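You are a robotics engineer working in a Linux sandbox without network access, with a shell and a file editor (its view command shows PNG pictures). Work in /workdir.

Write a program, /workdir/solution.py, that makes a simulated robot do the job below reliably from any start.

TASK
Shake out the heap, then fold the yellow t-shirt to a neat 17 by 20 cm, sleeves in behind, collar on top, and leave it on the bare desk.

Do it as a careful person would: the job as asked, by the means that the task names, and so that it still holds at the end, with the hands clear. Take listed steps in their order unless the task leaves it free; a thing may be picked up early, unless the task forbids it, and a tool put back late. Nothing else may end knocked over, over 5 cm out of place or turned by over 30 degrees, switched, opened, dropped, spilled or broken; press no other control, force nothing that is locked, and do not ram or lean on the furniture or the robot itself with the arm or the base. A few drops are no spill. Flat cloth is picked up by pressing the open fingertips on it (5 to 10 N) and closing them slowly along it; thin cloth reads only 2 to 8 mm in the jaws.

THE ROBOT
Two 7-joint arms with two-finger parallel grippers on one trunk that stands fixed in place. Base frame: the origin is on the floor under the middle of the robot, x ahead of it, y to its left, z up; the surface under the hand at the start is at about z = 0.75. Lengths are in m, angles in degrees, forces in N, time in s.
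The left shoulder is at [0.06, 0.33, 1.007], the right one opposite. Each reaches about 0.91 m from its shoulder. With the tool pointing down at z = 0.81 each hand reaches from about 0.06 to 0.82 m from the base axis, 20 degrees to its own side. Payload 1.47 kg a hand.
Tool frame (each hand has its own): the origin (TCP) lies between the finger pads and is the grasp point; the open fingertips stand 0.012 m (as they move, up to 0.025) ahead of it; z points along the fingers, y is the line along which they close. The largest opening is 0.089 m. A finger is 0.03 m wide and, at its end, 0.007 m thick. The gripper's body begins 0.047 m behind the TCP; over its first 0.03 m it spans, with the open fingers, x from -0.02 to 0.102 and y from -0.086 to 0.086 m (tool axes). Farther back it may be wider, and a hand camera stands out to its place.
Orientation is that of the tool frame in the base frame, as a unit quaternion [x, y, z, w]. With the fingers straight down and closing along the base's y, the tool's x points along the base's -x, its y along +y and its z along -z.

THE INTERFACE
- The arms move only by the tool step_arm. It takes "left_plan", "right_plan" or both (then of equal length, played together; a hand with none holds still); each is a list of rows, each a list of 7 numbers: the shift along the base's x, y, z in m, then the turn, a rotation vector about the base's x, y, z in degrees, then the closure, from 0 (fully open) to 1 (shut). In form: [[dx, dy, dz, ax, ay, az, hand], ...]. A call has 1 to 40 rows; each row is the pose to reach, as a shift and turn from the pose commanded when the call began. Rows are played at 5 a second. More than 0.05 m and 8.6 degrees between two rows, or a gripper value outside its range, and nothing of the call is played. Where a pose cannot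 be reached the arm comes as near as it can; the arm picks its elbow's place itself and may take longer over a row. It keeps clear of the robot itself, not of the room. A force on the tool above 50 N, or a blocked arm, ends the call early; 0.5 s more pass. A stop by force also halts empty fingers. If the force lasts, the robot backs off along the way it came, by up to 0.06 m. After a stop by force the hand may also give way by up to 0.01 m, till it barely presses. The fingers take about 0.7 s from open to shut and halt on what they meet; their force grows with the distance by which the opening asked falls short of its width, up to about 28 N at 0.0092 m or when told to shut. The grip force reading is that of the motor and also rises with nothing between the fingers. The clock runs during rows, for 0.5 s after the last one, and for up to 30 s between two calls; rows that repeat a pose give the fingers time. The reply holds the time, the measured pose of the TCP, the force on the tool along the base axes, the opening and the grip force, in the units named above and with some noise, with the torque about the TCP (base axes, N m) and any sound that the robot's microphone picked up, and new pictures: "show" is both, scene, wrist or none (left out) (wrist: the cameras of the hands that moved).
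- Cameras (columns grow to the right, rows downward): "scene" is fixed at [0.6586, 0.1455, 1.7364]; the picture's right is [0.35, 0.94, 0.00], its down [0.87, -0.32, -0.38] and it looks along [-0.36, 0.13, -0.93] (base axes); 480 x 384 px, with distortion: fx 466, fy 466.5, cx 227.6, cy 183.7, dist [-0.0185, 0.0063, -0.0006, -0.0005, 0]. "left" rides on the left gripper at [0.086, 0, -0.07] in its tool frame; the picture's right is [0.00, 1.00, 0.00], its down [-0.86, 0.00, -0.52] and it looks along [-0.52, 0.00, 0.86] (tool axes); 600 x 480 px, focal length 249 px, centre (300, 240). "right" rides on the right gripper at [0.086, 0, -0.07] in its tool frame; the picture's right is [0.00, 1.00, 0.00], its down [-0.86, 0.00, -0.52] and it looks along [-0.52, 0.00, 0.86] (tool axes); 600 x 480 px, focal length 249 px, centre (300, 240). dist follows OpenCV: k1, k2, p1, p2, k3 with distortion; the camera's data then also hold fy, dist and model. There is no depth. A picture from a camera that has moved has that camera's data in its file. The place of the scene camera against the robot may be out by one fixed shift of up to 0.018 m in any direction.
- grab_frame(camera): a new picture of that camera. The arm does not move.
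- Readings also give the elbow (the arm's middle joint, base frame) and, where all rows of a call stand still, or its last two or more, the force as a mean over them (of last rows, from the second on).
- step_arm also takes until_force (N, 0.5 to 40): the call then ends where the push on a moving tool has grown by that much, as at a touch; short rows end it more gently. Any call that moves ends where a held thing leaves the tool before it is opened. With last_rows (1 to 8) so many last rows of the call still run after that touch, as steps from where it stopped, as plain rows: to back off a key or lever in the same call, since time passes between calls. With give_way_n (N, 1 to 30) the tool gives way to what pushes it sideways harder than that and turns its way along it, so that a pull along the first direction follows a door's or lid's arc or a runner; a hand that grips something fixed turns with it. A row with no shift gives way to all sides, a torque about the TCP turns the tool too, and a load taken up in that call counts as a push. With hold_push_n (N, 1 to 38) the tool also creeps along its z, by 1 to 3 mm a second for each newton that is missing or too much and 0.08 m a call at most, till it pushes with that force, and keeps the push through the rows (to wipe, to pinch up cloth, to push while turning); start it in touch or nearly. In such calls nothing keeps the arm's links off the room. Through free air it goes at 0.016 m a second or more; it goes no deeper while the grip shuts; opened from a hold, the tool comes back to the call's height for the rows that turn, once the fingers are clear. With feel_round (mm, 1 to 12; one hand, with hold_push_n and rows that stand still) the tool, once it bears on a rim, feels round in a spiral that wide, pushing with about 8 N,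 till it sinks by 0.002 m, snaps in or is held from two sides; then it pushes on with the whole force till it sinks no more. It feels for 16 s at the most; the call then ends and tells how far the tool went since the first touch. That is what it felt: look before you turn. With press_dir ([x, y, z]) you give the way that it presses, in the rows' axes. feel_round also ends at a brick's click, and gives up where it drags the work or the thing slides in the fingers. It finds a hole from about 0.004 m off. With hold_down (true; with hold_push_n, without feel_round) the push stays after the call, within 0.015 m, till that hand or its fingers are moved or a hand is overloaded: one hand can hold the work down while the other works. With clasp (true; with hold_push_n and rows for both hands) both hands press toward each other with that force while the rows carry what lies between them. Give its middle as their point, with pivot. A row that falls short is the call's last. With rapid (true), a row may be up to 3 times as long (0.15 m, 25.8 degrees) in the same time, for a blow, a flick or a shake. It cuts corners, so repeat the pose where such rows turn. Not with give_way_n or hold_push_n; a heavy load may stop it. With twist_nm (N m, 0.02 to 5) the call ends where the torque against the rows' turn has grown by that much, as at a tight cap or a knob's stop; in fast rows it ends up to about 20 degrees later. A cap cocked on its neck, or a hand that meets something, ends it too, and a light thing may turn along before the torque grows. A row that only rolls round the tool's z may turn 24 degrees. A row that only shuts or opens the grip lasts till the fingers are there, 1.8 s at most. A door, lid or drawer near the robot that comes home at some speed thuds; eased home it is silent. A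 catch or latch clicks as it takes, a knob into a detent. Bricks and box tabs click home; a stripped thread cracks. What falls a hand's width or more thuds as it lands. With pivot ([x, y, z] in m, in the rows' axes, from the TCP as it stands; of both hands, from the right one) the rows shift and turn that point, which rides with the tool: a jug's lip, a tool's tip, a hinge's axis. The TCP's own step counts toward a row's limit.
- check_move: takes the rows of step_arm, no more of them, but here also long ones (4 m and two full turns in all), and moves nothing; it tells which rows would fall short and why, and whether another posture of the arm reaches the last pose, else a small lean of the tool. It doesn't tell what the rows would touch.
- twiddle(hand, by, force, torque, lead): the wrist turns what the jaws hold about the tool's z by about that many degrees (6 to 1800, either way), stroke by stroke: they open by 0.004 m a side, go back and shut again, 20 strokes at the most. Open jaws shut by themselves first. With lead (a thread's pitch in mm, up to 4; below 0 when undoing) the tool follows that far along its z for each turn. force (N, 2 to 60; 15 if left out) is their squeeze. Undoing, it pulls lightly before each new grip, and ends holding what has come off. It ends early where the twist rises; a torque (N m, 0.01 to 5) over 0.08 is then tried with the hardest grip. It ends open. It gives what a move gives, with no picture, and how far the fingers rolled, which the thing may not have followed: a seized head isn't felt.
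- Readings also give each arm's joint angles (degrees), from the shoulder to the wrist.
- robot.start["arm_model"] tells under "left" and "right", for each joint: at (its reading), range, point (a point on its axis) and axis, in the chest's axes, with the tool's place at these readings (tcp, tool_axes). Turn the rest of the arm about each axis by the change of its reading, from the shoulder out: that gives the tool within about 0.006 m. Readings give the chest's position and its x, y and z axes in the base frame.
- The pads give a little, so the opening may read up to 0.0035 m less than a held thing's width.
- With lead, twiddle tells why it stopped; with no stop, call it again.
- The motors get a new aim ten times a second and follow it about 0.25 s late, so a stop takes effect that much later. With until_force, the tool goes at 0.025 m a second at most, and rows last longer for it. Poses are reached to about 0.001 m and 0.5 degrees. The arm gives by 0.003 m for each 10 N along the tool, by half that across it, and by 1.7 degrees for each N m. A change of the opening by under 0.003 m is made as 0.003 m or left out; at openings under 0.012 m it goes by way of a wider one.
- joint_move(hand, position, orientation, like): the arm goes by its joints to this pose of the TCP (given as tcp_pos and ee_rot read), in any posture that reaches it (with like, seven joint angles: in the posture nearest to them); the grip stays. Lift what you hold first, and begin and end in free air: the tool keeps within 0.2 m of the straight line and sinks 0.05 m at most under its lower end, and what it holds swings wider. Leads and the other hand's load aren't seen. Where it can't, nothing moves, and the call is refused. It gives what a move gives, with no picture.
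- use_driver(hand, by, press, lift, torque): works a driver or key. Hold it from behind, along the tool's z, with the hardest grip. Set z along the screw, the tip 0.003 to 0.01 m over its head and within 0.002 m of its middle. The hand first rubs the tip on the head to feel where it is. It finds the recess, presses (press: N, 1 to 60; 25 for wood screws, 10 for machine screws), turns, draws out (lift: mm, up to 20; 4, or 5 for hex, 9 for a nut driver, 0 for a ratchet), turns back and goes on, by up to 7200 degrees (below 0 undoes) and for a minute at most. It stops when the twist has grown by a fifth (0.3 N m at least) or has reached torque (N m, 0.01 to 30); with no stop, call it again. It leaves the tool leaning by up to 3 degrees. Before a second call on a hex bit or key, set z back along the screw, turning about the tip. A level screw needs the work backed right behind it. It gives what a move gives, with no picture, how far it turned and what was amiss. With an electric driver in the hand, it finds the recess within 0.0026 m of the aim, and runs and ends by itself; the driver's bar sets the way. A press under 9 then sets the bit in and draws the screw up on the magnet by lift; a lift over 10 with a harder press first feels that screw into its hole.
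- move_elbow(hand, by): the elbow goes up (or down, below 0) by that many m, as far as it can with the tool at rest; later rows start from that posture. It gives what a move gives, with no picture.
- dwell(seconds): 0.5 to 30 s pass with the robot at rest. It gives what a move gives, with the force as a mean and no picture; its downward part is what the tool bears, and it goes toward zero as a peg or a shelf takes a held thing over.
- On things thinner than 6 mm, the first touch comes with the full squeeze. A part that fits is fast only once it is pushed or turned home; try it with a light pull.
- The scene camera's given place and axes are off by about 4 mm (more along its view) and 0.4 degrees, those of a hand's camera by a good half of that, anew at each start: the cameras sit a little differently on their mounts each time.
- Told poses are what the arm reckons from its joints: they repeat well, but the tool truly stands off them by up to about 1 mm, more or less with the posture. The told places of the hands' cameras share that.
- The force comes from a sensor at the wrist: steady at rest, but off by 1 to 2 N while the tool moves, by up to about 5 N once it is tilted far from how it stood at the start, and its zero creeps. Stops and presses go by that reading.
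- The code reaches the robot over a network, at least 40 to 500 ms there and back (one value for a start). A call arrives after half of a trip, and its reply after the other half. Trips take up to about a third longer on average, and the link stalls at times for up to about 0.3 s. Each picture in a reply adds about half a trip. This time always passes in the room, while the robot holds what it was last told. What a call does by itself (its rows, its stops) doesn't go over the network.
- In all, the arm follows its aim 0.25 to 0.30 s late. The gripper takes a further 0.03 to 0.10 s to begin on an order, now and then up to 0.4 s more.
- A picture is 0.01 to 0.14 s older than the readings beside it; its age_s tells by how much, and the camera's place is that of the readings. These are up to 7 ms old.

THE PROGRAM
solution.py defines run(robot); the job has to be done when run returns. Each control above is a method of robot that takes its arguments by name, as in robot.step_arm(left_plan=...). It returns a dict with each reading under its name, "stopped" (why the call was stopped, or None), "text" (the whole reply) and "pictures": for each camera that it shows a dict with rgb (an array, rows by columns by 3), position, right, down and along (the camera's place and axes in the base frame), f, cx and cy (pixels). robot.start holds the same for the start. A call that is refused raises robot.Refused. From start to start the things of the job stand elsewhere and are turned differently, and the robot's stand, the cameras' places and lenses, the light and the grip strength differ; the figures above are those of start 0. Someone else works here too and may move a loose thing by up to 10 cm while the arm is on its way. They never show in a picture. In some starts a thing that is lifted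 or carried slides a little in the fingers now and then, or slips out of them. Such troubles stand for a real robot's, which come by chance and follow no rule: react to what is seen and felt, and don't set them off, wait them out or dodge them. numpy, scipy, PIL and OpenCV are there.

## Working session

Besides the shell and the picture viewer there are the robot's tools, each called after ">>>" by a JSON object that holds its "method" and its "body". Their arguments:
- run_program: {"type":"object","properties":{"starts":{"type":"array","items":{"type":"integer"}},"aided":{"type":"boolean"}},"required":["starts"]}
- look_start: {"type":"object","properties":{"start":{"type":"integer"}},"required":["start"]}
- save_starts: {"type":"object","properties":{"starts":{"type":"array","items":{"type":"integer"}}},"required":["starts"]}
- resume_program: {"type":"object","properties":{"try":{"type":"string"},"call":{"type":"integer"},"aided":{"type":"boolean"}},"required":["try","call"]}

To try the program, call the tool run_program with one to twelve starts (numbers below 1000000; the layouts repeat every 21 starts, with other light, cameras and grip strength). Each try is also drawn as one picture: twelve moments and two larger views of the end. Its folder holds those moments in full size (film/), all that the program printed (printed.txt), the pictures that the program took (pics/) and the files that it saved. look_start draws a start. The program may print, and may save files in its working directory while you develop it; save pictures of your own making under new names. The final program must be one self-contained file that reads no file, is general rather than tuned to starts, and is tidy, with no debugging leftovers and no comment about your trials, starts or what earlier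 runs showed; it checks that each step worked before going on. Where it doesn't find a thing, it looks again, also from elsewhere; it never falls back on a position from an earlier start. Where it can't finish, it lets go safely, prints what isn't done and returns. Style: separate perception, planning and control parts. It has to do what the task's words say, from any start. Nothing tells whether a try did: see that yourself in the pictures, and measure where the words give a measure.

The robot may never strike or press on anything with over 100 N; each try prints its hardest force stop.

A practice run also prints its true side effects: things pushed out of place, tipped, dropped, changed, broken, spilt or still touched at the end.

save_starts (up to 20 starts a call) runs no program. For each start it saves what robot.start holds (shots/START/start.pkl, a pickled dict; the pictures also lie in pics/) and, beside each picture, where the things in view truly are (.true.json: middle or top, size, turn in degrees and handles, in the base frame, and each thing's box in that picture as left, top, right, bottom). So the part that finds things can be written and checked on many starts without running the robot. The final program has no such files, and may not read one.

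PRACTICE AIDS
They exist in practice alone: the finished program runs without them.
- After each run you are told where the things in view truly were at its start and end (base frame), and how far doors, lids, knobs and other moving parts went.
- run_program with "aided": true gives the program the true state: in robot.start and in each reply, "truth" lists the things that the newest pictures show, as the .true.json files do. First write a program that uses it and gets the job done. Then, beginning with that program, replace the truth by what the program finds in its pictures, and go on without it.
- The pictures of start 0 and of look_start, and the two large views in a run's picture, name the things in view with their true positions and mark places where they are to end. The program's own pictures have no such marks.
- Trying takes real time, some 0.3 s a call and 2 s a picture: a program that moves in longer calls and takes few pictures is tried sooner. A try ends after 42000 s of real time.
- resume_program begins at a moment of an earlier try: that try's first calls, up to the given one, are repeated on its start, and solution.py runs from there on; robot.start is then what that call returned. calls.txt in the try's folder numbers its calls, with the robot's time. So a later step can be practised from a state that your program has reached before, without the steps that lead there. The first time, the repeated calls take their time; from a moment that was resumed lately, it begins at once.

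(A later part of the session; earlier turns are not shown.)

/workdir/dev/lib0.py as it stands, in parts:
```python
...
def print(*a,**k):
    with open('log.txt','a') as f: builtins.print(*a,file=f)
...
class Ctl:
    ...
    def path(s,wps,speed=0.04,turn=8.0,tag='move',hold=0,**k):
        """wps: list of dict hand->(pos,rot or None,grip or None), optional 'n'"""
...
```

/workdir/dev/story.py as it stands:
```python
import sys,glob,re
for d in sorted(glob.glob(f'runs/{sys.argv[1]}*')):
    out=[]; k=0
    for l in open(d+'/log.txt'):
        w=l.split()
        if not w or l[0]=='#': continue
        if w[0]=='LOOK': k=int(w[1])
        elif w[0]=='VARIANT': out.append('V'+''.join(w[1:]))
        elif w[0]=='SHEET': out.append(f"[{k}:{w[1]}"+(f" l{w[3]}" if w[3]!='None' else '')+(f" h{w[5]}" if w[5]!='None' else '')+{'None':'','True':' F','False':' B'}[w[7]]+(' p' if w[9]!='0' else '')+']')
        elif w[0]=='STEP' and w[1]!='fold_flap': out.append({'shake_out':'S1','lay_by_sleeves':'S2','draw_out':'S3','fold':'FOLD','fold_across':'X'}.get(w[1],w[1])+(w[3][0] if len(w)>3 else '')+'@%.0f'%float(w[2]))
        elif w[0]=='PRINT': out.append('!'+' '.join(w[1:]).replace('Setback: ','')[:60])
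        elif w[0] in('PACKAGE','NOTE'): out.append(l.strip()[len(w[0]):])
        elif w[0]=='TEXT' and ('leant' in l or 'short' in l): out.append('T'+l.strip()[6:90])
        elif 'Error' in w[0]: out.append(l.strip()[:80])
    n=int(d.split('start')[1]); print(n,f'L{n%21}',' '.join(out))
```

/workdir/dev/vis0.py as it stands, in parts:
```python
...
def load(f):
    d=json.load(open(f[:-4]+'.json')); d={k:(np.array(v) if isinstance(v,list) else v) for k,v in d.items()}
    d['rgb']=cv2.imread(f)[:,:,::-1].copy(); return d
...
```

>>> {"method": "run_program", "body": {"starts": [651,653,654,656,658,659,661,662,664,665,667,670], "aided": true}}

```text
start 651: the program ran to its end; ended at 899 s after 442 calls; force stops 0; side effects: packing box was pushed out of place; picture: runs/030_start651/film.png
truly, at the start (base frame, m): bare desk top [0.515, 0.094, 0.75], turned -90.0 degrees; yellow t-shirt middle [0.451, 0.559, 0.784], its own corners (two of the hem, then the upper outer ends) [[0.359, 0.514, 0.753], [0.451, 0.524, 0.751], [0.529, 0.497, 0.754], [0.404, 0.649, 0.751]], the middle of its top edge [0.539, 0.612, 0.761], 23% lying open; white box middle [0.712, -0.15, 0.825], turned -93.0 degrees; thick USB cable middle [0.82, 0.066, 0.759]
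truly, at the end (base frame, m): bare desk top [0.515, 0.094, 0.75], turned -90.0 degrees; yellow t-shirt middle [0.54, 0.329, 0.76], its own corners (two of the hem, then the upper outer ends) [[0.651, 0.325, 0.764], [0.61, 0.254, 0.766], [0.531, 0.312, 0.755], [0.543, 0.287, 0.764]], the middle of its top edge [0.6, 0.279, 0.763], 29% lying open; blue towel middle [0.437, -0.412, 0.771], its own corners [[0.443, -0.367, 0.753], [0.511, -0.479, 0.753], [0.442, -0.53, 0.758], [0.334, -0.327, 0.754]], 29% lying open
Folded to 18.2 by 19.7 cm.
time up

start 653: the program ran to its end; ended at 678 s after 332 calls; force stops 0; side effects: none; picture: runs/030_start653/film.png
truly, at the start (base frame, m): bare desk top [0.515, -0.106, 0.75], turned -90.0 degrees; yellow t-shirt middle [0.391, 0.417, 0.784], its own corners (two of the hem, then the upper outer ends) [[0.294, 0.384, 0.753], [0.386, 0.382, 0.751], [0.46, 0.346, 0.754], [0.356, 0.512, 0.751]], the middle of its top edge [0.485, 0.459, 0.761], 23% lying open; white box middle [0.712, -0.35, 0.825], turned -93.0 degrees
truly, at the end (base frame, m): bare desk top [0.515, -0.106, 0.75], turned -90.0 degrees; yellow t-shirt middle [0.456, 0.087, 0.76], its own corners (two of the hem, then the upper outer ends) [[0.545, 0.143, 0.777], [0.563, -0.001, 0.769], [0.456, 0.135, 0.759], [0.485, 0.051, 0.761]], the middle of its top edge [0.526, 0.094, 0.758], 31% lying open; blue towel middle [0.437, -0.612, 0.771], its own corners [[0.443, -0.567, 0.753], [0.511, -0.679, 0.753], [0.442, -0.73, 0.758], [0.334, -0.527, 0.754]], 29% lying open
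Folded to 19.8 by 18.8 cm.
Folded to 19.6 by 20.4 cm.
time up

start 654: the program ran to its end; ended at 728 s after 374 calls; force stops 0; side effects: none; picture: runs/030_start654/film.png
truly, at the start (base frame, m): bare desk top [0.665, -0.156, 0.75], turned -90.0 degrees; yellow t-shirt middle [0.607, 0.289, 0.784], its own corners (two of the hem, then the upper outer ends) [[0.506, 0.295, 0.753], [0.59, 0.258, 0.751], [0.645, 0.197, 0.754], [0.611, 0.391, 0.751]], the middle of its top edge [0.711, 0.292, 0.761], 23% lying open
truly, at the end (base frame, m): bare desk top [0.665, -0.156, 0.75], turned -90.0 degrees; yellow t-shirt middle [0.618, 0.082, 0.762], its own corners (two of the hem, then the upper outer ends) [[0.714, 0.139, 0.764], [0.696, 0.033, 0.772], [0.645, 0.107, 0.76], [0.633, 0.162, 0.757]], the middle of its top edge [0.686, 0.087, 0.756], 28% lying open
Folded to 16.6 by 20.2 cm.
Folded to 17.8 by 18.9 cm.
Done: the shirt lies folded on the desk.

start 656: the program ran to its end; ended at 313 s after 155 calls; force stops 0; side effects: none; picture: runs/030_start656/film.png
truly, at the start (base frame, m): bare desk top [0.465, 0.244, 0.75], turned -90.0 degrees; yellow t-shirt middle [0.404, 0.718, 0.784], its own corners (two of the hem, then the upper outer ends) [[0.315, 0.667, 0.753], [0.406, 0.683, 0.751], [0.485, 0.661, 0.754], [0.352, 0.805, 0.751]], the middle of its top edge [0.488, 0.777, 0.761], 23% lying open; white box middle [0.662, 0.0, 0.825], turned -93.0 degrees; blue towel middle [0.387, -0.262, 0.771], its own corners [[0.393, -0.217, 0.753], [0.461, -0.329, 0.753], [0.392, -0.38, 0.758], [0.284, -0.177, 0.754]], 29% lying open
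truly, at the end (base frame, m): bare desk top [0.465, 0.244, 0.75], turned -90.0 degrees; yellow t-shirt middle [0.423, 0.45, 0.762], its own corners (two of the hem, then the upper outer ends) [[0.514, 0.489, 0.763], [0.513, 0.413, 0.776], [0.45, 0.442, 0.771], [0.453, 0.45, 0.757]], the middle of its top edge [0.487, 0.436, 0.758], 28% lying open; blue towel middle [0.387, -0.262, 0.771], its own corners [[0.393, -0.217, 0.753], [0.461, -0.329, 0.753], [0.392, -0.38, 0.758], [0.284, -0.177, 0.754]], 29% lying open
Folded to 18.8 by 19.4 cm.
Done: the shirt lies folded on the desk.

start 658: the program ran to its end; ended at 317 s after 151 calls; force stops 0; side effects: none; picture: runs/030_start658/film.png
truly, at the start (base frame, m): bare desk top [0.615, 0.094, 0.75], turned -90.0 degrees; yellow t-shirt middle [0.559, 0.542, 0.784], its own corners (two of the hem, then the upper outer ends) [[0.473, 0.488, 0.753], [0.563, 0.507, 0.751], [0.643, 0.489, 0.754], [0.503, 0.627, 0.751]], the middle of its top edge [0.641, 0.604, 0.761], 23% lying open
truly, at the end (base frame, m): bare desk top [0.615, 0.094, 0.75], turned -90.0 degrees; yellow t-shirt middle [0.55, 0.304, 0.762], its own corners (two of the hem, then the upper outer ends) [[0.65, 0.35, 0.769], [0.642, 0.265, 0.765], [0.536, 0.231, 0.766], [0.596, 0.291, 0.757]], the middle of its top edge [0.632, 0.294, 0.758], 28% lying open; blue towel middle [0.537, -0.412, 0.771], its own corners [[0.543, -0.367, 0.753], [0.611, -0.479, 0.753], [0.542, -0.53, 0.758], [0.434, -0.327, 0.754]], 29% lying open
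Folded to 18.3 by 18.7 cm.
Done: the shirt lies folded on the desk.

start 659: the program ran to its end; ended at 682 s after 331 calls; force stops 1, the hardest at 104 N; side effects: packing box was pushed out of place; picture: runs/030_start659/film.png
truly, at the start (base frame, m): bare desk top [0.415, 0.194, 0.75], turned -90.0 degrees; yellow t-shirt middle [0.302, 0.694, 0.784], its own corners (two of the hem, then the upper outer ends) [[0.204, 0.666, 0.753], [0.296, 0.659, 0.751], [0.368, 0.62, 0.754], [0.272, 0.791, 0.751]], the middle of its top edge [0.398, 0.731, 0.761], 23% lying open; white box middle [0.612, -0.05, 0.825], turned -93.0 degrees
truly, at the end (base frame, m): bare desk top [0.415, 0.194, 0.75], turned -90.0 degrees; yellow t-shirt middle [0.302, 0.304, 0.758], its own corners (two of the hem, then the upper outer ends) [[0.244, 0.539, 0.762], [0.41, 0.393, 0.752], [0.316, 0.124, 0.762], [0.457, 0.35, 0.751]], the middle of its top edge [0.332, 0.158, 0.769], 52% lying open; blue towel middle [0.337, -0.312, 0.771], its own corners [[0.343, -0.267, 0.753], [0.411, -0.379, 0.753], [0.342, -0.43, 0.758], [0.234, -0.227, 0.754]], 29% lying open
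Folded to 19.4 by 19.2 cm.
time up

start 661: the program ran to its end; ended at 856 s after 418 calls; force stops 0; side effects: none; picture: runs/030_start661/film.png
truly, at the start (base frame, m): bare desk top [0.715, -0.106, 0.75], turned -90.0 degrees; yellow t-shirt middle [0.648, 0.309, 0.784], its own corners (two of the hem, then the upper outer ends) [[0.547, 0.292, 0.753], [0.638, 0.275, 0.751], [0.705, 0.228, 0.754], [0.628, 0.409, 0.751]], the middle of its top edge [0.747, 0.336, 0.761], 23% lying open
truly, at the end (base frame, m): bare desk top [0.715, -0.106, 0.75], turned -90.0 degrees; yellow t-shirt middle [0.613, 0.114, 0.761], its own corners (two of the hem, then the upper outer ends) [[0.714, 0.16, 0.758], [0.709, 0.076, 0.765], [0.595, 0.028, 0.76], [0.608, 0.166, 0.759]], the middle of its top edge [0.686, 0.101, 0.762], 27% lying open
Folded to 17.0 by 20.2 cm.
time up

start 662: the program ran to its end; ended at 714 s after 371 calls; force stops 1, the hardest at 138 N; side effects: none; picture: runs/030_start662/film.png
truly, at the start (base frame, m): bare desk top [0.515, 0.294, 0.75], turned -90.0 degrees; yellow t-shirt middle [0.433, 0.712, 0.784], its own corners (two of the hem, then the upper outer ends) [[0.35, 0.654, 0.753], [0.439, 0.677, 0.751], [0.52, 0.663, 0.754], [0.374, 0.794, 0.751]], the middle of its top edge [0.513, 0.778, 0.761], 23% lying open; white box middle [0.712, 0.05, 0.825], turned -93.0 degrees; blue towel middle [0.437, -0.212, 0.771], its own corners [[0.443, -0.167, 0.753], [0.511, -0.279, 0.753], [0.442, -0.33, 0.758], [0.334, -0.127, 0.754]], 29% lying open
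truly, at the end (base frame, m): bare desk top [0.515, 0.294, 0.75], turned -90.0 degrees; yellow t-shirt middle [0.464, 0.457, 0.785], its own corners (two of the hem, then the upper outer ends) [[0.447, 0.417, 0.751], [0.438, 0.502, 0.753], [0.48, 0.411, 0.827], [0.495, 0.466, 0.751]], the middle of its top edge [0.477, 0.384, 0.768], 17% lying open; blue towel middle [0.437, -0.212, 0.771], its own corners [[0.443, -0.167, 0.753], [0.511, -0.279, 0.753], [0.442, -0.33, 0.758], [0.334, -0.127, 0.754]], 29% lying open
Folded to 19.7 by 20.4 cm.
time up

start 664: the program ran to its end; ended at 739 s after 354 calls; force stops 0; side effects: none; picture: runs/030_start664/film.png
truly, at the start (base frame, m): bare desk top [0.565, 0.144, 0.75], turned -90.0 degrees; yellow t-shirt middle [0.518, 0.594, 0.784], its own corners (two of the hem, then the upper outer ends) [[0.417, 0.602, 0.753], [0.5, 0.563, 0.751], [0.554, 0.5, 0.754], [0.525, 0.695, 0.751]], the middle of its top edge [0.621, 0.594, 0.761], 23% lying open
truly, at the end (base frame, m): bare desk top [0.565, 0.144, 0.75], turned -90.0 degrees; yellow t-shirt middle [0.506, 0.34, 0.762], its own corners (two of the hem, then the upper outer ends) [[0.602, 0.372, 0.766], [0.593, 0.315, 0.77], [0.507, 0.278, 0.759], [0.525, 0.399, 0.766]], the middle of its top edge [0.588, 0.329, 0.762], 26% lying open; blue towel middle [0.487, -0.362, 0.771], its own corners [[0.493, -0.317, 0.753], [0.561, -0.429, 0.753], [0.492, -0.48, 0.758], [0.384, -0.277, 0.754]], 29% lying open
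Folded to 19.5 by 19.3 cm.
Folded to 17.5 by 19.1 cm.
Done: the shirt lies folded on the desk.

start 665: the program ran to its end; ended at 629 s after 325 calls; force stops 0; side effects: none; picture: runs/030_start665/film.png
truly, at the start (base frame, m): bare desk top [0.515, -0.006, 0.75], turned -90.0 degrees; yellow t-shirt middle [0.468, 0.454, 0.784], its own corners (two of the hem, then the upper outer ends) [[0.377, 0.409, 0.753], [0.468, 0.418, 0.751], [0.546, 0.392, 0.754], [0.421, 0.544, 0.751]], the middle of its top edge [0.556, 0.508, 0.761], 23% lying open; white box middle [0.712, -0.25, 0.825], turned -93.0 degrees; thick USB cable middle [0.82, -0.034, 0.759]
truly, at the end (base frame, m): bare desk top [0.515, -0.006, 0.75], turned -90.0 degrees; yellow t-shirt middle [0.604, 0.287, 0.762], its own corners (two of the hem, then the upper outer ends) [[0.69, 0.321, 0.76], [0.689, 0.251, 0.76], [0.661, 0.301, 0.757], [0.624, 0.358, 0.761]], the middle of its top edge [0.683, 0.285, 0.757], 27% lying open; blue towel middle [0.437, -0.512, 0.771], its own corners [[0.443, -0.467, 0.753], [0.511, -0.579, 0.753], [0.442, -0.63, 0.758], [0.334, -0.427, 0.754]], 29% lying open
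Folded to 17.1 by 19.0 cm.
Folded to 18.7 by 19.0 cm.
Done: the shirt lies folded on the desk.

start 667: the program ran to its end; ended at 352 s after 180 calls; force stops 0; side effects: none; picture: runs/030_start667/film.png
truly, at the start (base frame, m): bare desk top [0.565, -0.056, 0.75], turned -90.0 degrees; yellow t-shirt middle [0.507, 0.388, 0.784], its own corners (two of the hem, then the upper outer ends) [[0.409, 0.363, 0.753], [0.5, 0.354, 0.751], [0.571, 0.312, 0.754], [0.481, 0.486, 0.751]], the middle of its top edge [0.605, 0.422, 0.761], 23% lying open; white box middle [0.762, -0.3, 0.825], turned -93.0 degrees
truly, at the end (base frame, m): bare desk top [0.565, -0.056, 0.75], turned -90.0 degrees; yellow t-shirt middle [0.577, 0.231, 0.76], its own corners (two of the hem, then the upper outer ends) [[0.668, 0.292, 0.761], [0.682, 0.2, 0.757], [0.569, 0.257, 0.755], [0.618, 0.201, 0.761]], the middle of its top edge [0.662, 0.222, 0.756], 29% lying open; blue towel middle [0.487, -0.562, 0.771], its own corners [[0.493, -0.517, 0.753], [0.561, -0.629, 0.753], [0.492, -0.68, 0.758], [0.384, -0.477, 0.754]], 29% lying open
Folded to 18.1 by 19.3 cm.
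Done: the shirt lies folded on the desk.

start 670: the program ran to its end; ended at 330 s after 171 calls; force stops 0; side effects: none; picture: runs/030_start670/film.png
truly, at the start (base frame, m): bare desk top [0.665, -0.156, 0.75], turned -90.0 degrees; yellow t-shirt middle [0.629, 0.359, 0.784], its own corners (two of the hem, then the upper outer ends) [[0.53, 0.337, 0.753], [0.621, 0.325, 0.751], [0.69, 0.281, 0.754], [0.605, 0.458, 0.751]], the middle of its top edge [0.728, 0.39, 0.761], 23% lying open
truly, at the end (base frame, m): bare desk top [0.665, -0.156, 0.75], turned -90.0 degrees; yellow t-shirt middle [0.681, 0.143, 0.762], its own corners (two of the hem, then the upper outer ends) [[0.761, 0.193, 0.759], [0.781, 0.107, 0.762], [0.696, 0.144, 0.755], [0.69, 0.206, 0.759]], the middle of its top edge [0.773, 0.148, 0.766], 28% lying open
Folded to 17.9 by 18.8 cm.
Done: the shirt lies folded on the desk.
```

```bash
cd /workdir; python3 dev/story.py 030 | sed -e 's/ edges[^X]*X/ X/g' -e 's/!Folded to[^m]*m\.//g' -e 's/drawn (array(//g'
```

```text
651 L0 V30 [4:a26 p] S1l@18 [6:a84 l5.9 F p] S2@74 [7:a94 l4.8 h1.4 B] S3@106 [8:a114 l7.6 h2.2] S3@140 [9:a113 l7.2 h2.9] S2@172 [10:a113 l6.9 h1.9] S3@212 [11:a105 h3.2] S3@246 [12:a104 h2.5] S2@278 [13:a103 h2.0] S3@314 [14:a105 l10.4 h1.9 B] S3@341 [15:a104 h2.3] S1l@368 [17:a72 l3.6 B] S2@422 [18:a48] S1l@456 [20:a69 l4.3 B] S1l@510 [22:a70 l4.0 F] S2@566 [23:a85 l5.0 h2.0 B] S3@599 [24:a116 l5.8 h2.3] FOLD@627  X@693  [ 1., 16.]), -6, 3.3) draw 0.17  leng=0.197 widt=0.182 full=0.919 coll=0.000  [34:a33 p]
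653 L2 V30 [4:a25 p] S1l@20 [7:a86 l6.4 h1.6 F p] S1l@116 [9:a89 l7.6 h1.9 B] S3@174 [10:a111 h2.3] FOLD@202  X@282  [-9., -3.]), 1, 3.1) draw 0.04  leng=0.188 widt=0.198 full=0.909 coll=1.000  [21:a35 p] S1l@372 [24:a80 l4.5 h1.4 B] S3@466 [25:a118 l4.9 h2.6] FOLD@498  X@590  [-18.,  13.]), -2, 13.0) draw 0.05  leng=0.204 widt=0.196 full=0.877 coll=1.000  [36:a36 p]
654 L3 V30 [4:a24 p] S1l@19 [6:a87 l4.4 h1.2 F p] S1l@74 [8:a66 l6.1] S2@131 [9:a80 l10.7 h3.2 B] S3@166 [10:a109 l6.4 h5.3] FOLD@194  X@277  [-4.,  3.]), 1, 2.8) draw 0.14  leng=0.202 widt=0.166 full=0.932 coll=1.000  [19:a32 p] S1l@367 [22:a73 l2.4 B] S1l@455 [24:a77 l3.1 F] S2@516 [25:a87 l7.5 h2.4] S3@548 [26:a107 l11.4 h4.8 B] FOLD@573  X@645  [-1.,  5.]), -1, 6.4) draw 0.15  leng=0.189 widt=0.178 full=0.899 coll=1.000  !Done: the shirt lies folded on the desk.
656 L5 V30 [4:a25 p] S1l@19 [6:a72 l4.9 F p] S2@79 [7:a88 l12.9 h5.6 B] S3@116 [8:a109 l8.0 h2.6] FOLD@152  X@223  [-11.,   8.]), -5, 3.5) draw 0.16  leng=0.194 widt=0.188 full=0.881 coll=1.000  !Done: the shirt lies folded on the desk.
658 L7 V30 [4:a26 p] S1l@19 [6:a80 l9.0 F p] S2@82 [7:a91 l7.4 h3.4] S3@120 [8:a116 l4.9 h3.1 B] FOLD@154  X@230  [-8.,  1.]), -4, 3.9) draw 0.19  leng=0.187 widt=0.183 full=0.914 coll=1.000  !Done: the shirt lies folded on the desk.
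659 L8 V30 [4:a25 p] S1l@20 [6:a74 l4.1 F p] S2@84 [7:a91 l13.3 h1.6 B] S3@121 !stopped in row 15 (right hand): the force on the tool passed [8:a93 h1.8] S3@133 [9:a111 l5.9 h3.6 B p] FOLD@163  X@242  [ 3., 12.]), -5, 1.7) draw 0.15  leng=0.192 widt=0.194 full=0.899 coll=1.000  [22:a34 p] S1l@458 [25:a80 l3.7 B] S1l@553 [27:a60 p] S1l@617 [29:a60 p]
661 L10 V30 [4:a25 p] S1l@20 [6:a84 l5.8 F p] S2@87 [7:a89 l8.6 h1.0 B] S3@124 [8:a113 l5.4 h2.5] S2@158 [9:a115 l4.4 h1.2 B] S3@193 [10:a104 l7.1 h3.0] S2@225 [11:a112 l5.1 h1.6 B] FOLD@262  X@345  [-7., -5.]), 0, 2.3) draw 0.18 T'left hand out of reach, approached as far as the arm can: row 4 (row 4: the arm is  !a pose was out of reach [18:a33 p] S1l@392 [21:a73 l4.8 B] S1r@482 [24:a105 l5.0 h3.9] S3@550 [25:a109 l7.1 h4.1] FOLD@578  X@653  [-1., 14.]), -4, 7.2) draw 0.21  leng=0.202 widt=0.170 full=0.887 coll=0.000  [37:a32 p]
662 L11 V30 [4:a24 p] S1l@20 !stopped in row 9 (right hand): the force on the tool passed  [6:a33] S1l@57 T'right hand out of reach, approached as far as the arm can: row 6 (row 6: the arm is !a pose was out of reach [8:a22] S1l@119 T'right hand out of reach, approached as far as the arm can: row 6 (row 6: the arm is !a pose was out of reach [10:a21] S1l@185 [12:a48 p] S1l@242 [14:a78 l6.0 F p] S2@300 [15:a85 l5.9 h3.2] S3@338 [16:a110 l11.5 h3.7 B] FOLD@372  X@435  [ 3., 19.]), -4, 3.2) draw 0.2  leng=0.204 widt=0.197 full=0.902 coll=1.000  [25:a39 p] S1l@520 T'right hand out of reach, approached as far as the arm can: row 4 (row 4: the arm is !a pose was out of reach [27:a22 p] S1l@581 T'right hand out of reach, approached as far as the arm can: row 6 (row 6: the arm is !a pose was out of reach [29:a25] S1l@646 T'right hand out of reach, approached as far as the arm can: row 6 (row 6: the arm is !a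 pose was out of reach [31:a22 p]
664 L13 V30 [4:a24 p] S1l@20 [6:a77 l4.0 F p] S2@79 [7:a85 l7.5 h1.4 B] S3@117 [8:a115 l6.2 h2.6] FOLD@151  X@244  [-3., 22.]), -8, 3.3) draw 0.18  leng=0.193 widt=0.195 full=0.868 coll=1.000  [17:a33 p] S1l@320 [20:a77 l4.3 B] S1l@423 [22:a75 l2.4 F] S2@485 [23:a90 l3.9 h2.5 B] S3@523 [24:a109 l8.4 h3.0] S3@555 [25:a108 l6.9 h2.9 B] FOLD@588  X@660  [-9.,  7.]), -4, 5.8) draw 0.18  leng=0.191 widt=0.175 full=0.912 coll=1.000  !Done: the shirt lies folded on the desk.
665 L14 V30 [4:a26 p] S1l@19 [6:a86 l5.2 F p] S2@71 [7:a92 l6.3 h2.2 B] S3@105 [8:a118 l5.3 h2.3] FOLD@137  X@205  [-3.,  4.]), -1, 3.1) draw 0.11  leng=0.190 widt=0.171 full=0.933 coll=1.000  [16:a30 p] S1l@276 [19:a79 l2.9 B] S1l@363 [21:a83 l3.7 F p] S2@419 [22:a88 l8.3 h2.0 B] S3@453 [23:a110 l7.3 h1.5] FOLD@487  X@553  [-26.,  -2.]), 0, 4.3) draw 0.05 T'the right forearm leant on something, up to 46 N', 'stopped in row 3 (right hand):   leng=0.190 widt=0.187 full=0.876 coll=1.000  !Done: the shirt lies folded on the desk.
667 L16 V30 [4:a25 p] S1l@20 [6:a81 l6.0 F p] S2@74 [7:a89 l6.2 h1.5 B] S3@106 [8:a115 l6.0 h4.4] FOLD@134  X@200  [-11.,   8.]), 1, 7.2) draw 0.11  leng=0.193 widt=0.181 full=0.913 coll=1.000  !Done: the shirt lies folded on the desk.
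670 L19 V30 [4:a24 p] S1l@18 [6:a84 l5.9 F p] S2@74 [7:a86 l8.4 h4.7] S3@108 [8:a114 l4.4 h2.3 B] FOLD@140  X@226  [-9.,  5.]), 2, 4.8) draw 0.13  leng=0.188 widt=0.179 full=0.926 coll=1.000  !Done: the shirt lies folded on the desk.
```

```bash
cd /workdir; for n in 659 662; do echo == $n; grep -n -i -B7 -A5 -E 'TEXT.*(force|stopp)' runs/030_start$n/log.txt | cut -c1-330 | head -40; done
```

```text
== 659
69-#58 [1406] t=117.3 lay/let_go/move l:[0.2526, 0.5156, 0.8562] F[0.1, 0.2, -0.2] w0.0296 g0.0 q[-25, -29, -20, 161, -12, 52, 10] r:[0.2499, 0.202, 0.8559] F[-0.2, -0.5, 0.1] w0.0299 g0.1 q[64, 25, 7, 103, -4, 52, 3]
70-#59 [1409] t=121.0 view/travel/move l:[0.3339, 0.3577, 1.173] F[0.0, 0.2, 0.0] w0.0887 g0.1 q[-3, -43, -2, 121, 0, 92, -5] r:[0.346, -0.36, 1.1044] F[-0.5, -0.6, 0.0] w0.0887 g0.1 q[28, -50, -20, 133, -17, 85, 13]
71-#60 grab_frame left
72-LOOK 7 S2 call 60
73-SHEET a91 lie 13.3 hem 1.6 front False print 0
74-STEP draw_out 121.0
75-#61 [1418] t=125.8 pinch/travel/move l:[0.4855, 0.4826, 0.9026] F[0.2, 0.8, -2.7] w0.0296 g0.0 q[-9, 0, -11, 128, 0, 51, -1] r:[0.5121, 0.1772, 0.9109] F[0.3, -1.1, -2.1] w0.0299 g0.1 q[52, 32, -4, 89, 0, 43, 5]
76:   TEXT ['stopped in row 15 (right hand): the force on the tool passed its limit at 104 N (the readings are from after the stop); the commanded pose is now the measured one']
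77-PRINT Setback: stopped in row 15 (right hand): the force on the tool passed its limit at 104 N (the readings are from after the stop); the commanded pose is now the measured one
78-#62 [1421] t=127.5 run/run/put_down l:[0.4853, 0.4826, 0.9055] F[-0.1, 0.2, 0.1] w0.0397 g0.0 q[-9, 0, -11, 128, 0, 51, -1] r:[0.5114, 0.1762, 0.9142] F[-1.3, -0.2, 1.7] w0.0397 g0.0 q[52, 31, -4, 89, 0, 43, 5]
79-#63 [1423] t=128.7 run/put_down/move l:[0.4854, 0.4822, 0.9746] F[0.2, 0.2, -0.1] w0.0397 g0.0 q[-9, -4, -11, 120, -1, 64, -1]
80-#64 [1425] t=129.8 run/put_down/move r:[0.5119, 0.1758, 0.973] F[-0.6, -0.5, 0.0] w0.04 g0.0 q[51, 28, -3, 84, 0, 51, 4]
81-#65 [1428] t=133.2 view/travel/move l:[0.3312, 0.3662, 1.1732] F[0.2, 0.1, -0.1] w0.0887 g0.1 q[-3, -43, -3, 121, -1, 92, -6] r:[0.3458, -0.3601, 1.1026] F[-0.3, -0.6, 0.1] w0.0887 g0.0 q[28, -50, -20, 134, -18, 84, 14]
== 662
25-#18 [246] t=34.1 run/shake_out/shake l:[0.4422, 0.4084, 1.333] F[-0.3, -0.3, -0.9] w0.0036 g28.1 q[-46, -17, 23, 76, 11, 100, -7]
26-#19 [328] t=39.0 run/shake_out/move l:[0.4499, 0.6103, 0.8344] F[-0.2, -0.1, 0.4] w0.0036 g28.0 q[-56, 13, 20, 125, -7, 42, 4]
27-#20 [373] t=42.0 view/travel/move r:[0.3861, 0.1387, 1.1031] F[-0.5, 0.3, 0.4] w0.0884 g0.0 q[17, 3, 40, 98, -2, 59, 2]
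28-#21 [401] t=43.6 shake_out/view/keep_upright r:[0.3866, 0.1383, 1.1031] F[-0.2, 0.4, 0.0] w0.0884 g0.0 q[53, 2, 2, 98, 0, 59, 0]
29-#22 grab_frame right
30-LOOK 5 S1 call 22
31-#23 [445] t=46.0 pinch/travel/move r:[0.5683, 0.2664, 0.8655] F[0.0, 0.7, 0.2] w0.0344 g0.1 q[49, 53, 1, 65, -2, 35, 1]
32:   TEXT ['stopped in row 9 (right hand): the force on the tool passed its limit at 138 N (the readings are from after the stop); the commanded pose is now the measured one']
33-PRINT Setback: stopped in row 9 (right hand): the force on the tool passed its limit at 138 N (the readings are from after the stop); the commanded pose is now the measured one
34-#24 [527] t=50.4 run/put_down/move l:[0.475, 0.4397, 1.0742] F[-0.2, 0.4, -0.8] w0.0036 g27.9 q[-45, -11, 27, 110, 5, 80, -4] r:[0.3459, -0.3603, 1.102] F[0.5, 0.6, 0.1] w0.0344 g0.1 q[27, -49, -20, 134, -17, 84, 13]
35-#25 [558] t=52.2 run/put_down/move l:[0.4756, 0.4398, 0.8743] F[-0.1, -0.2, 0.4] w0.0036 g27.9 q[-42, 0, 27, 133, 0, 47, 0] r:[0.3459, -0.3605, 1.1041] F[0.3, 0.4, 0.3] w0.0344 g0.0 q[27, -49, -19, 134, -17, 84, 13]
36-#26 [577] t=53.4 run/run/put_down l:[0.475, 0.4397, 0.8734] F[-0.3, 0.1, -0.2] w0.0396 g0.0 q[-42, 0, 27, 134, 1, 47, -1] r:[0.346, -0.3602, 1.1042] F[0.6, 0.5, 0.3] w0.0396 g0.0 q[27, -49, -20, 134, -17, 84, 13]
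37-#27 [587] t=54.6 run/put_down/move l:[0.4741, 0.4393, 0.9746] F[0.0, 0.1, -0.8] w0.0396 g0.1 q[-46, -10, 30, 125, 5, 64, -4]
```

```bash
cd /workdir; python3 - <<'E'
import json,glob,sys,numpy as np
sys.path.insert(0,'dev'); from devhook import CEN
seen={}
for f in glob.glob('shots/*/pics/*.true.json'):
    n=int(f.split('/')[1]); cx,cy=CEN.get(n%21,(.665,-.156)); j=json.load(open(f))
    for t in (j if isinstance(j,list) else j.get('things',j.get('truth'))):
        c=t.get('centre') or t.get('top') or t.get('middle')
        seen.setdefault(t['name'],[]).append((n,np.round([c[0]-cx+.223,c[1]-cy,c[2]],3).tolist(),t.get('size'),t.get('yaw',t.get('turn'))))
for k,v in seen.items(): print(k,len(v),v[0])
E
grep -n -B3 -A3 'leant' runs/030_start665/log.txt | cut -c1-360; cat runs/030_start651/printed.txt | tail -5; grep -c TEXT runs/030_start651/log.txt
```

```text
bare desk 60 (3, [0.223, 0.0, 0.75], [1.26, 0.426], -90.0)
yellow t-shirt 60 (3, [0.165, 0.445, 0.784], None, None)
white box 39 (8, [0.42, -0.244, 0.825], [0.314, 0.234, 0.15], -93.0)
thick USB cable 15 (8, [0.528, -0.028, 0.759], None, None)
camera base 3 (8, [0.592, -0.139, 0.76], [0.075, 0.068, 0.02], -128.0)
blue towel 12 (8, [0.145, -0.506, 0.771], None, None)
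battery charger plug 9 (8, [0.597, -0.045, 0.755], [0.011, 0.011, 0.028], 100.0)
thick USB cable USB-A plug 3 (8, [0.644, -0.084, 0.784], [0.016, 0.008, 0.025], -45.0)
361-#297 [6697] t=573.6 fold_across/lay_over/move l:[0.6428, 0.3674, 0.8008] F[-0.2, -0.7, 0.1] w0.004 g5.8 q[-9, 35, -1, 97, 26, 54, 66] r:[0.637, 0.1983, 0.8008] F[0.1, 0.5, -0.7] w0.0023 g26.5 q[23, 66, 24, 58, 24, 39, -79]
362-#298 [6713] t=574.9 lay_over/let_go/move l:[0.6428, 0.3675, 0.8009] F[0.0, 0.0, -0.3] w0.0221 g0.1 q[-9, 35, -1, 97, 26, 54, 66] r:[0.637, 0.1983, 0.8009] F[-0.1, -0.3, -0.7] w0.0215 g0.1 q[23, 66, 24, 58, 24, 39, -79]
363-#299 [6727] t=576.3 lay_over/let_go/move l:[0.6838, 0.3682, 0.8044] F[-0.1, 0.7, -0.2] w0.0221 g0.0 q[-9, 43, -1, 84, 25, 58, 69] r:[0.6717, 0.1906, 0.8001] F[0.1, -0.3, -0.6] w0.0215 g0.1 q[17, 75, 33, 49, 28, 41, -90]
364:   TEXT ['the right forearm leant on something, up to 46 N', 'stopped in row 3 (right hand): the arm was blocked (forearm on something outside); the commanded pose is now the measured one']
365-#300 [6740] t=578.4 lay_over/let_go/move l:[0.6838, 0.3688, 0.873] F[-0.2, 0.0, -0.2] w0.0221 g0.1 q[-9, 37, -2, 81, 23, 66, 72] r:[0.6716, 0.1878, 0.8654] F[0.4, -0.8, -0.8] w0.0215 g0.2 q[10, 71, 42, 57, 35, 40, -98]
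366-#301 [6742] t=580.6 fold/fold_across/move l:[0.6821, 0.4188, 0.9833] F[-0.2, 0.1, -0.2] w0.0221 g0.0 q[-13, 36, -4, 65, 22, 84, 74] r:[0.6731, 0.1378, 0.9765] F[0.4, -0.5, -0.9] w0.0215 g0.1 q[1, 56, 44, 67, 36, 45, -93]
367-#302 [6745] t=585.8 view/travel/move l:[0.4598, 0.2856, 1.0733] F[-0.6, -0.5, 0.0] w0.0888 g0.1 q[6, -30, 1, 134, -2, 57, 8] r:[0.3464, -0.3602, 1.1027] F[0.1, 0.2, 0.0] w0.0888 g0.0 q[-44, -50, 21, 134, 21, 86, -29]
Folded to 18.2 by 19.7 cm.
time up
0
```

View /workdir/runs/030_start651/film.png

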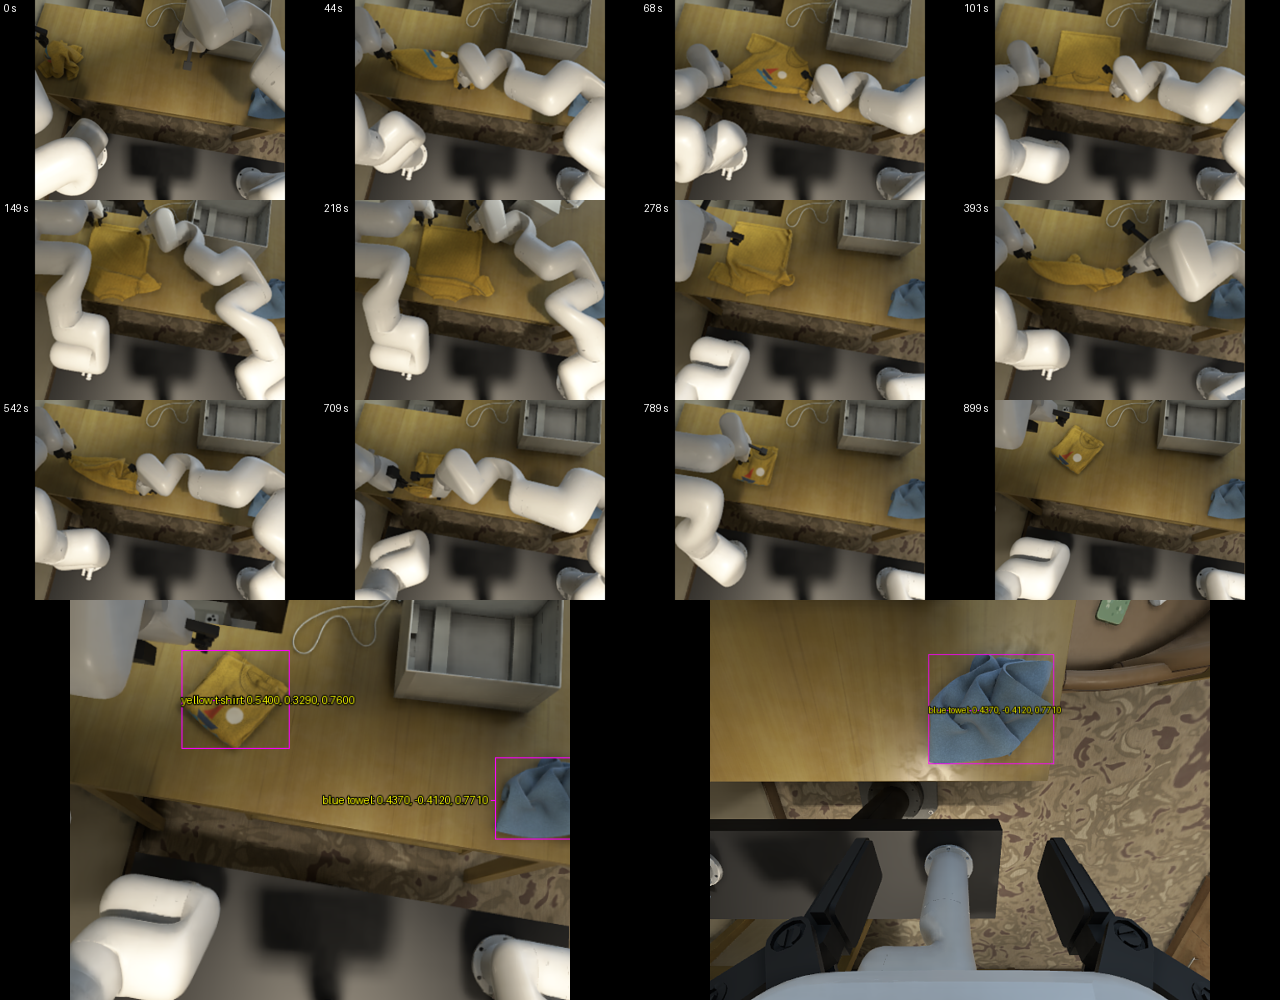

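```bash
cd /workdir; grep -rl "packing" --include=*.json --include=*.txt . | head; ls runs/030_start651/pics | head -4; for n in 651 659; do echo == $n; python3 - $n <<'E'
import sys,re
L=[l for l in open(f'runs/030_start{sys.argv[1]}/log.txt')]
i=[k for k,l in enumerate(L) if l.startswith('NOTE drawn')][0]
for l in L[i:i+150]:
    m=re.match(r'#(\d+) \S+ t=(\S+) (\S+) l:(\[.*?\]).*?q(\[.*?\])',l)
    if m and ('smooth/touch' in m[3] or 'view' in m[3] or 'park' in m[3]): print(*m.groups())
E
done
```

```text
000_left.json
000_left.png
000_right.json
000_right.png
== 651
354 725.6 view/travel/move [0.3846, 0.3193, 1.0735] [-4, -39, 5, 136, 3, 73, -1]
357 732.1 smooth/touch/move [0.4891, 0.3633, 0.7876] [8, 12, -12, 137, 4, 32, -98]
361 739.3 smooth/touch/move [0.4886, 0.2837, 0.7893] [13, 11, -6, 137, 2, 32, -86]
382 782.0 view/travel/move [0.3682, 0.3236, 1.073] [5, -51, -2, 146, -3, 65, 4]
385 788.7 smooth/touch/move [0.4901, 0.3624, 0.7864] [26, 13, -30, 137, 12, 32, -105]
389 795.8 smooth/touch/move [0.4882, 0.2827, 0.7882] [30, 12, -23, 137, 8, 32, -92]
410 838.3 view/travel/move [0.3678, 0.3229, 1.0714] [15, -52, -9, 146, -11, 66, 11]
413 845.6 smooth/touch/move [0.5372, 0.3661, 0.787] [39, 25, -44, 125, 27, 39, -129]
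417 852.8 smooth/touch/move [0.518, 0.2892, 0.7882] [47, 21, -42, 130, 23, 37, -116]
438 895.2 view/travel/move [0.4104, 0.3308, 1.0725] [42, -50, -29, 140, -30, 68, 26]
439 896.9 look/view/keep_upright [0.4105, 0.3305, 1.0726] [0, -42, 0, 141, 0, 60, 0]
441 898.7 view/travel/move [0.4304, 0.3292, 1.1731] [0, -34, 0, 120, 0, 74, 0]
== 659
137 273.2 view/travel/move [0.3341, 0.4091, 1.0735] [-2, -48, -11, 140, -7, 78, -9]
140 278.9 smooth/touch/move [0.4268, 0.4489, 0.8214] [27, -1, -45, 145, -2, 36, -107]
144 286.1 smooth/touch/move [0.4274, 0.3691, 0.8037] [30, -1, -37, 149, -2, 32, -95]
165 332.7 view/travel/move [0.3668, 0.4084, 1.0736] [7, -42, -16, 136, -10, 75, -4]
168 339.8 smooth/touch/move [0.4294, 0.453, 0.7864] [39, 9, -56, 146, 15, 30, -119]
172 347.7 smooth/touch/move [0.4293, 0.373, 0.786] [48, 4, -54, 149, 7, 29, -102]
193 393.9 view/travel/move [0.3662, 0.4103, 1.0734] [16, -44, -22, 136, -16, 76, 1]
196 401.9 smooth/touch/move [0.4294, 0.4546, 0.7863] [90, -16, -111, 144, -28, 32, -89]
200 410.0 smooth/touch/move [0.4295, 0.3735, 0.7867] [66, 8, -71, 149, 16, 30, -108]
221 454.4 view/travel/move [0.3681, 0.4104, 1.0735] [24, -46, -27, 135, -20, 78, 5]
222 456.1 look/view/keep_upright [0.3682, 0.4105, 1.0728] [-15, -40, -1, 136, 2, 74, -17]
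224 458.3 view/travel/move [0.3598, 0.4143, 1.1735] [-14, -44, -4, 126, 3, 80, -17]
246 506.9 run/shake_out/park_left [0.3459, 0.6008, 1.1037] [-63, -22, 12, 118, 13, 78, -54]
250 517.6 view/travel/move [0.2488, 0.5277, 1.1019] [-62, -50, 1, 139, 18, 82, -63]
```

View /workdir/runs/030_start659/film.png

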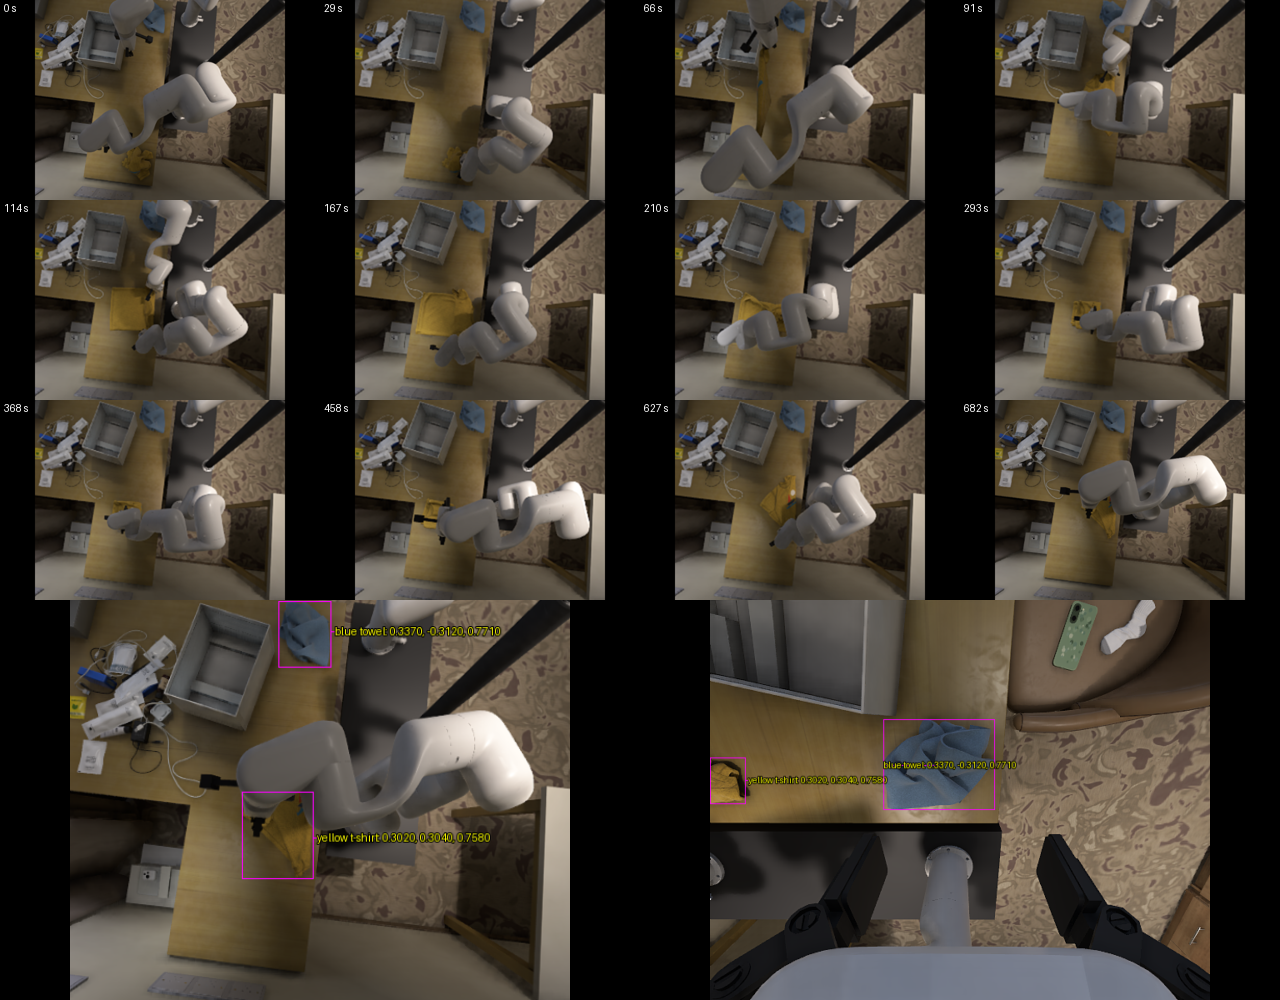

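```bash
cd /workdir; python3 - <<'E'
import cv2,numpy as np,glob
rows=[]
for n in (659,651):
    fs=sorted(glob.glob(f'runs/030_start{n}/film/*.png')); ims=[cv2.imread(fs[i]) for i in (0,6,11)]; print(fs[6],ims[0].shape)
    rows.append(np.hstack([cv2.resize(np.clip(i*1.4,0,255).astype(np.uint8),(630,504),interpolation=cv2.INTER_CUBIC) for i in ims]))
cv2.imwrite('dev/m1.png',np.vstack(rows))
E
```

```text
runs/030_start659/film/06_210s.png (400, 640, 3)
runs/030_start651/film/06_278s.png (400, 640, 3)
```

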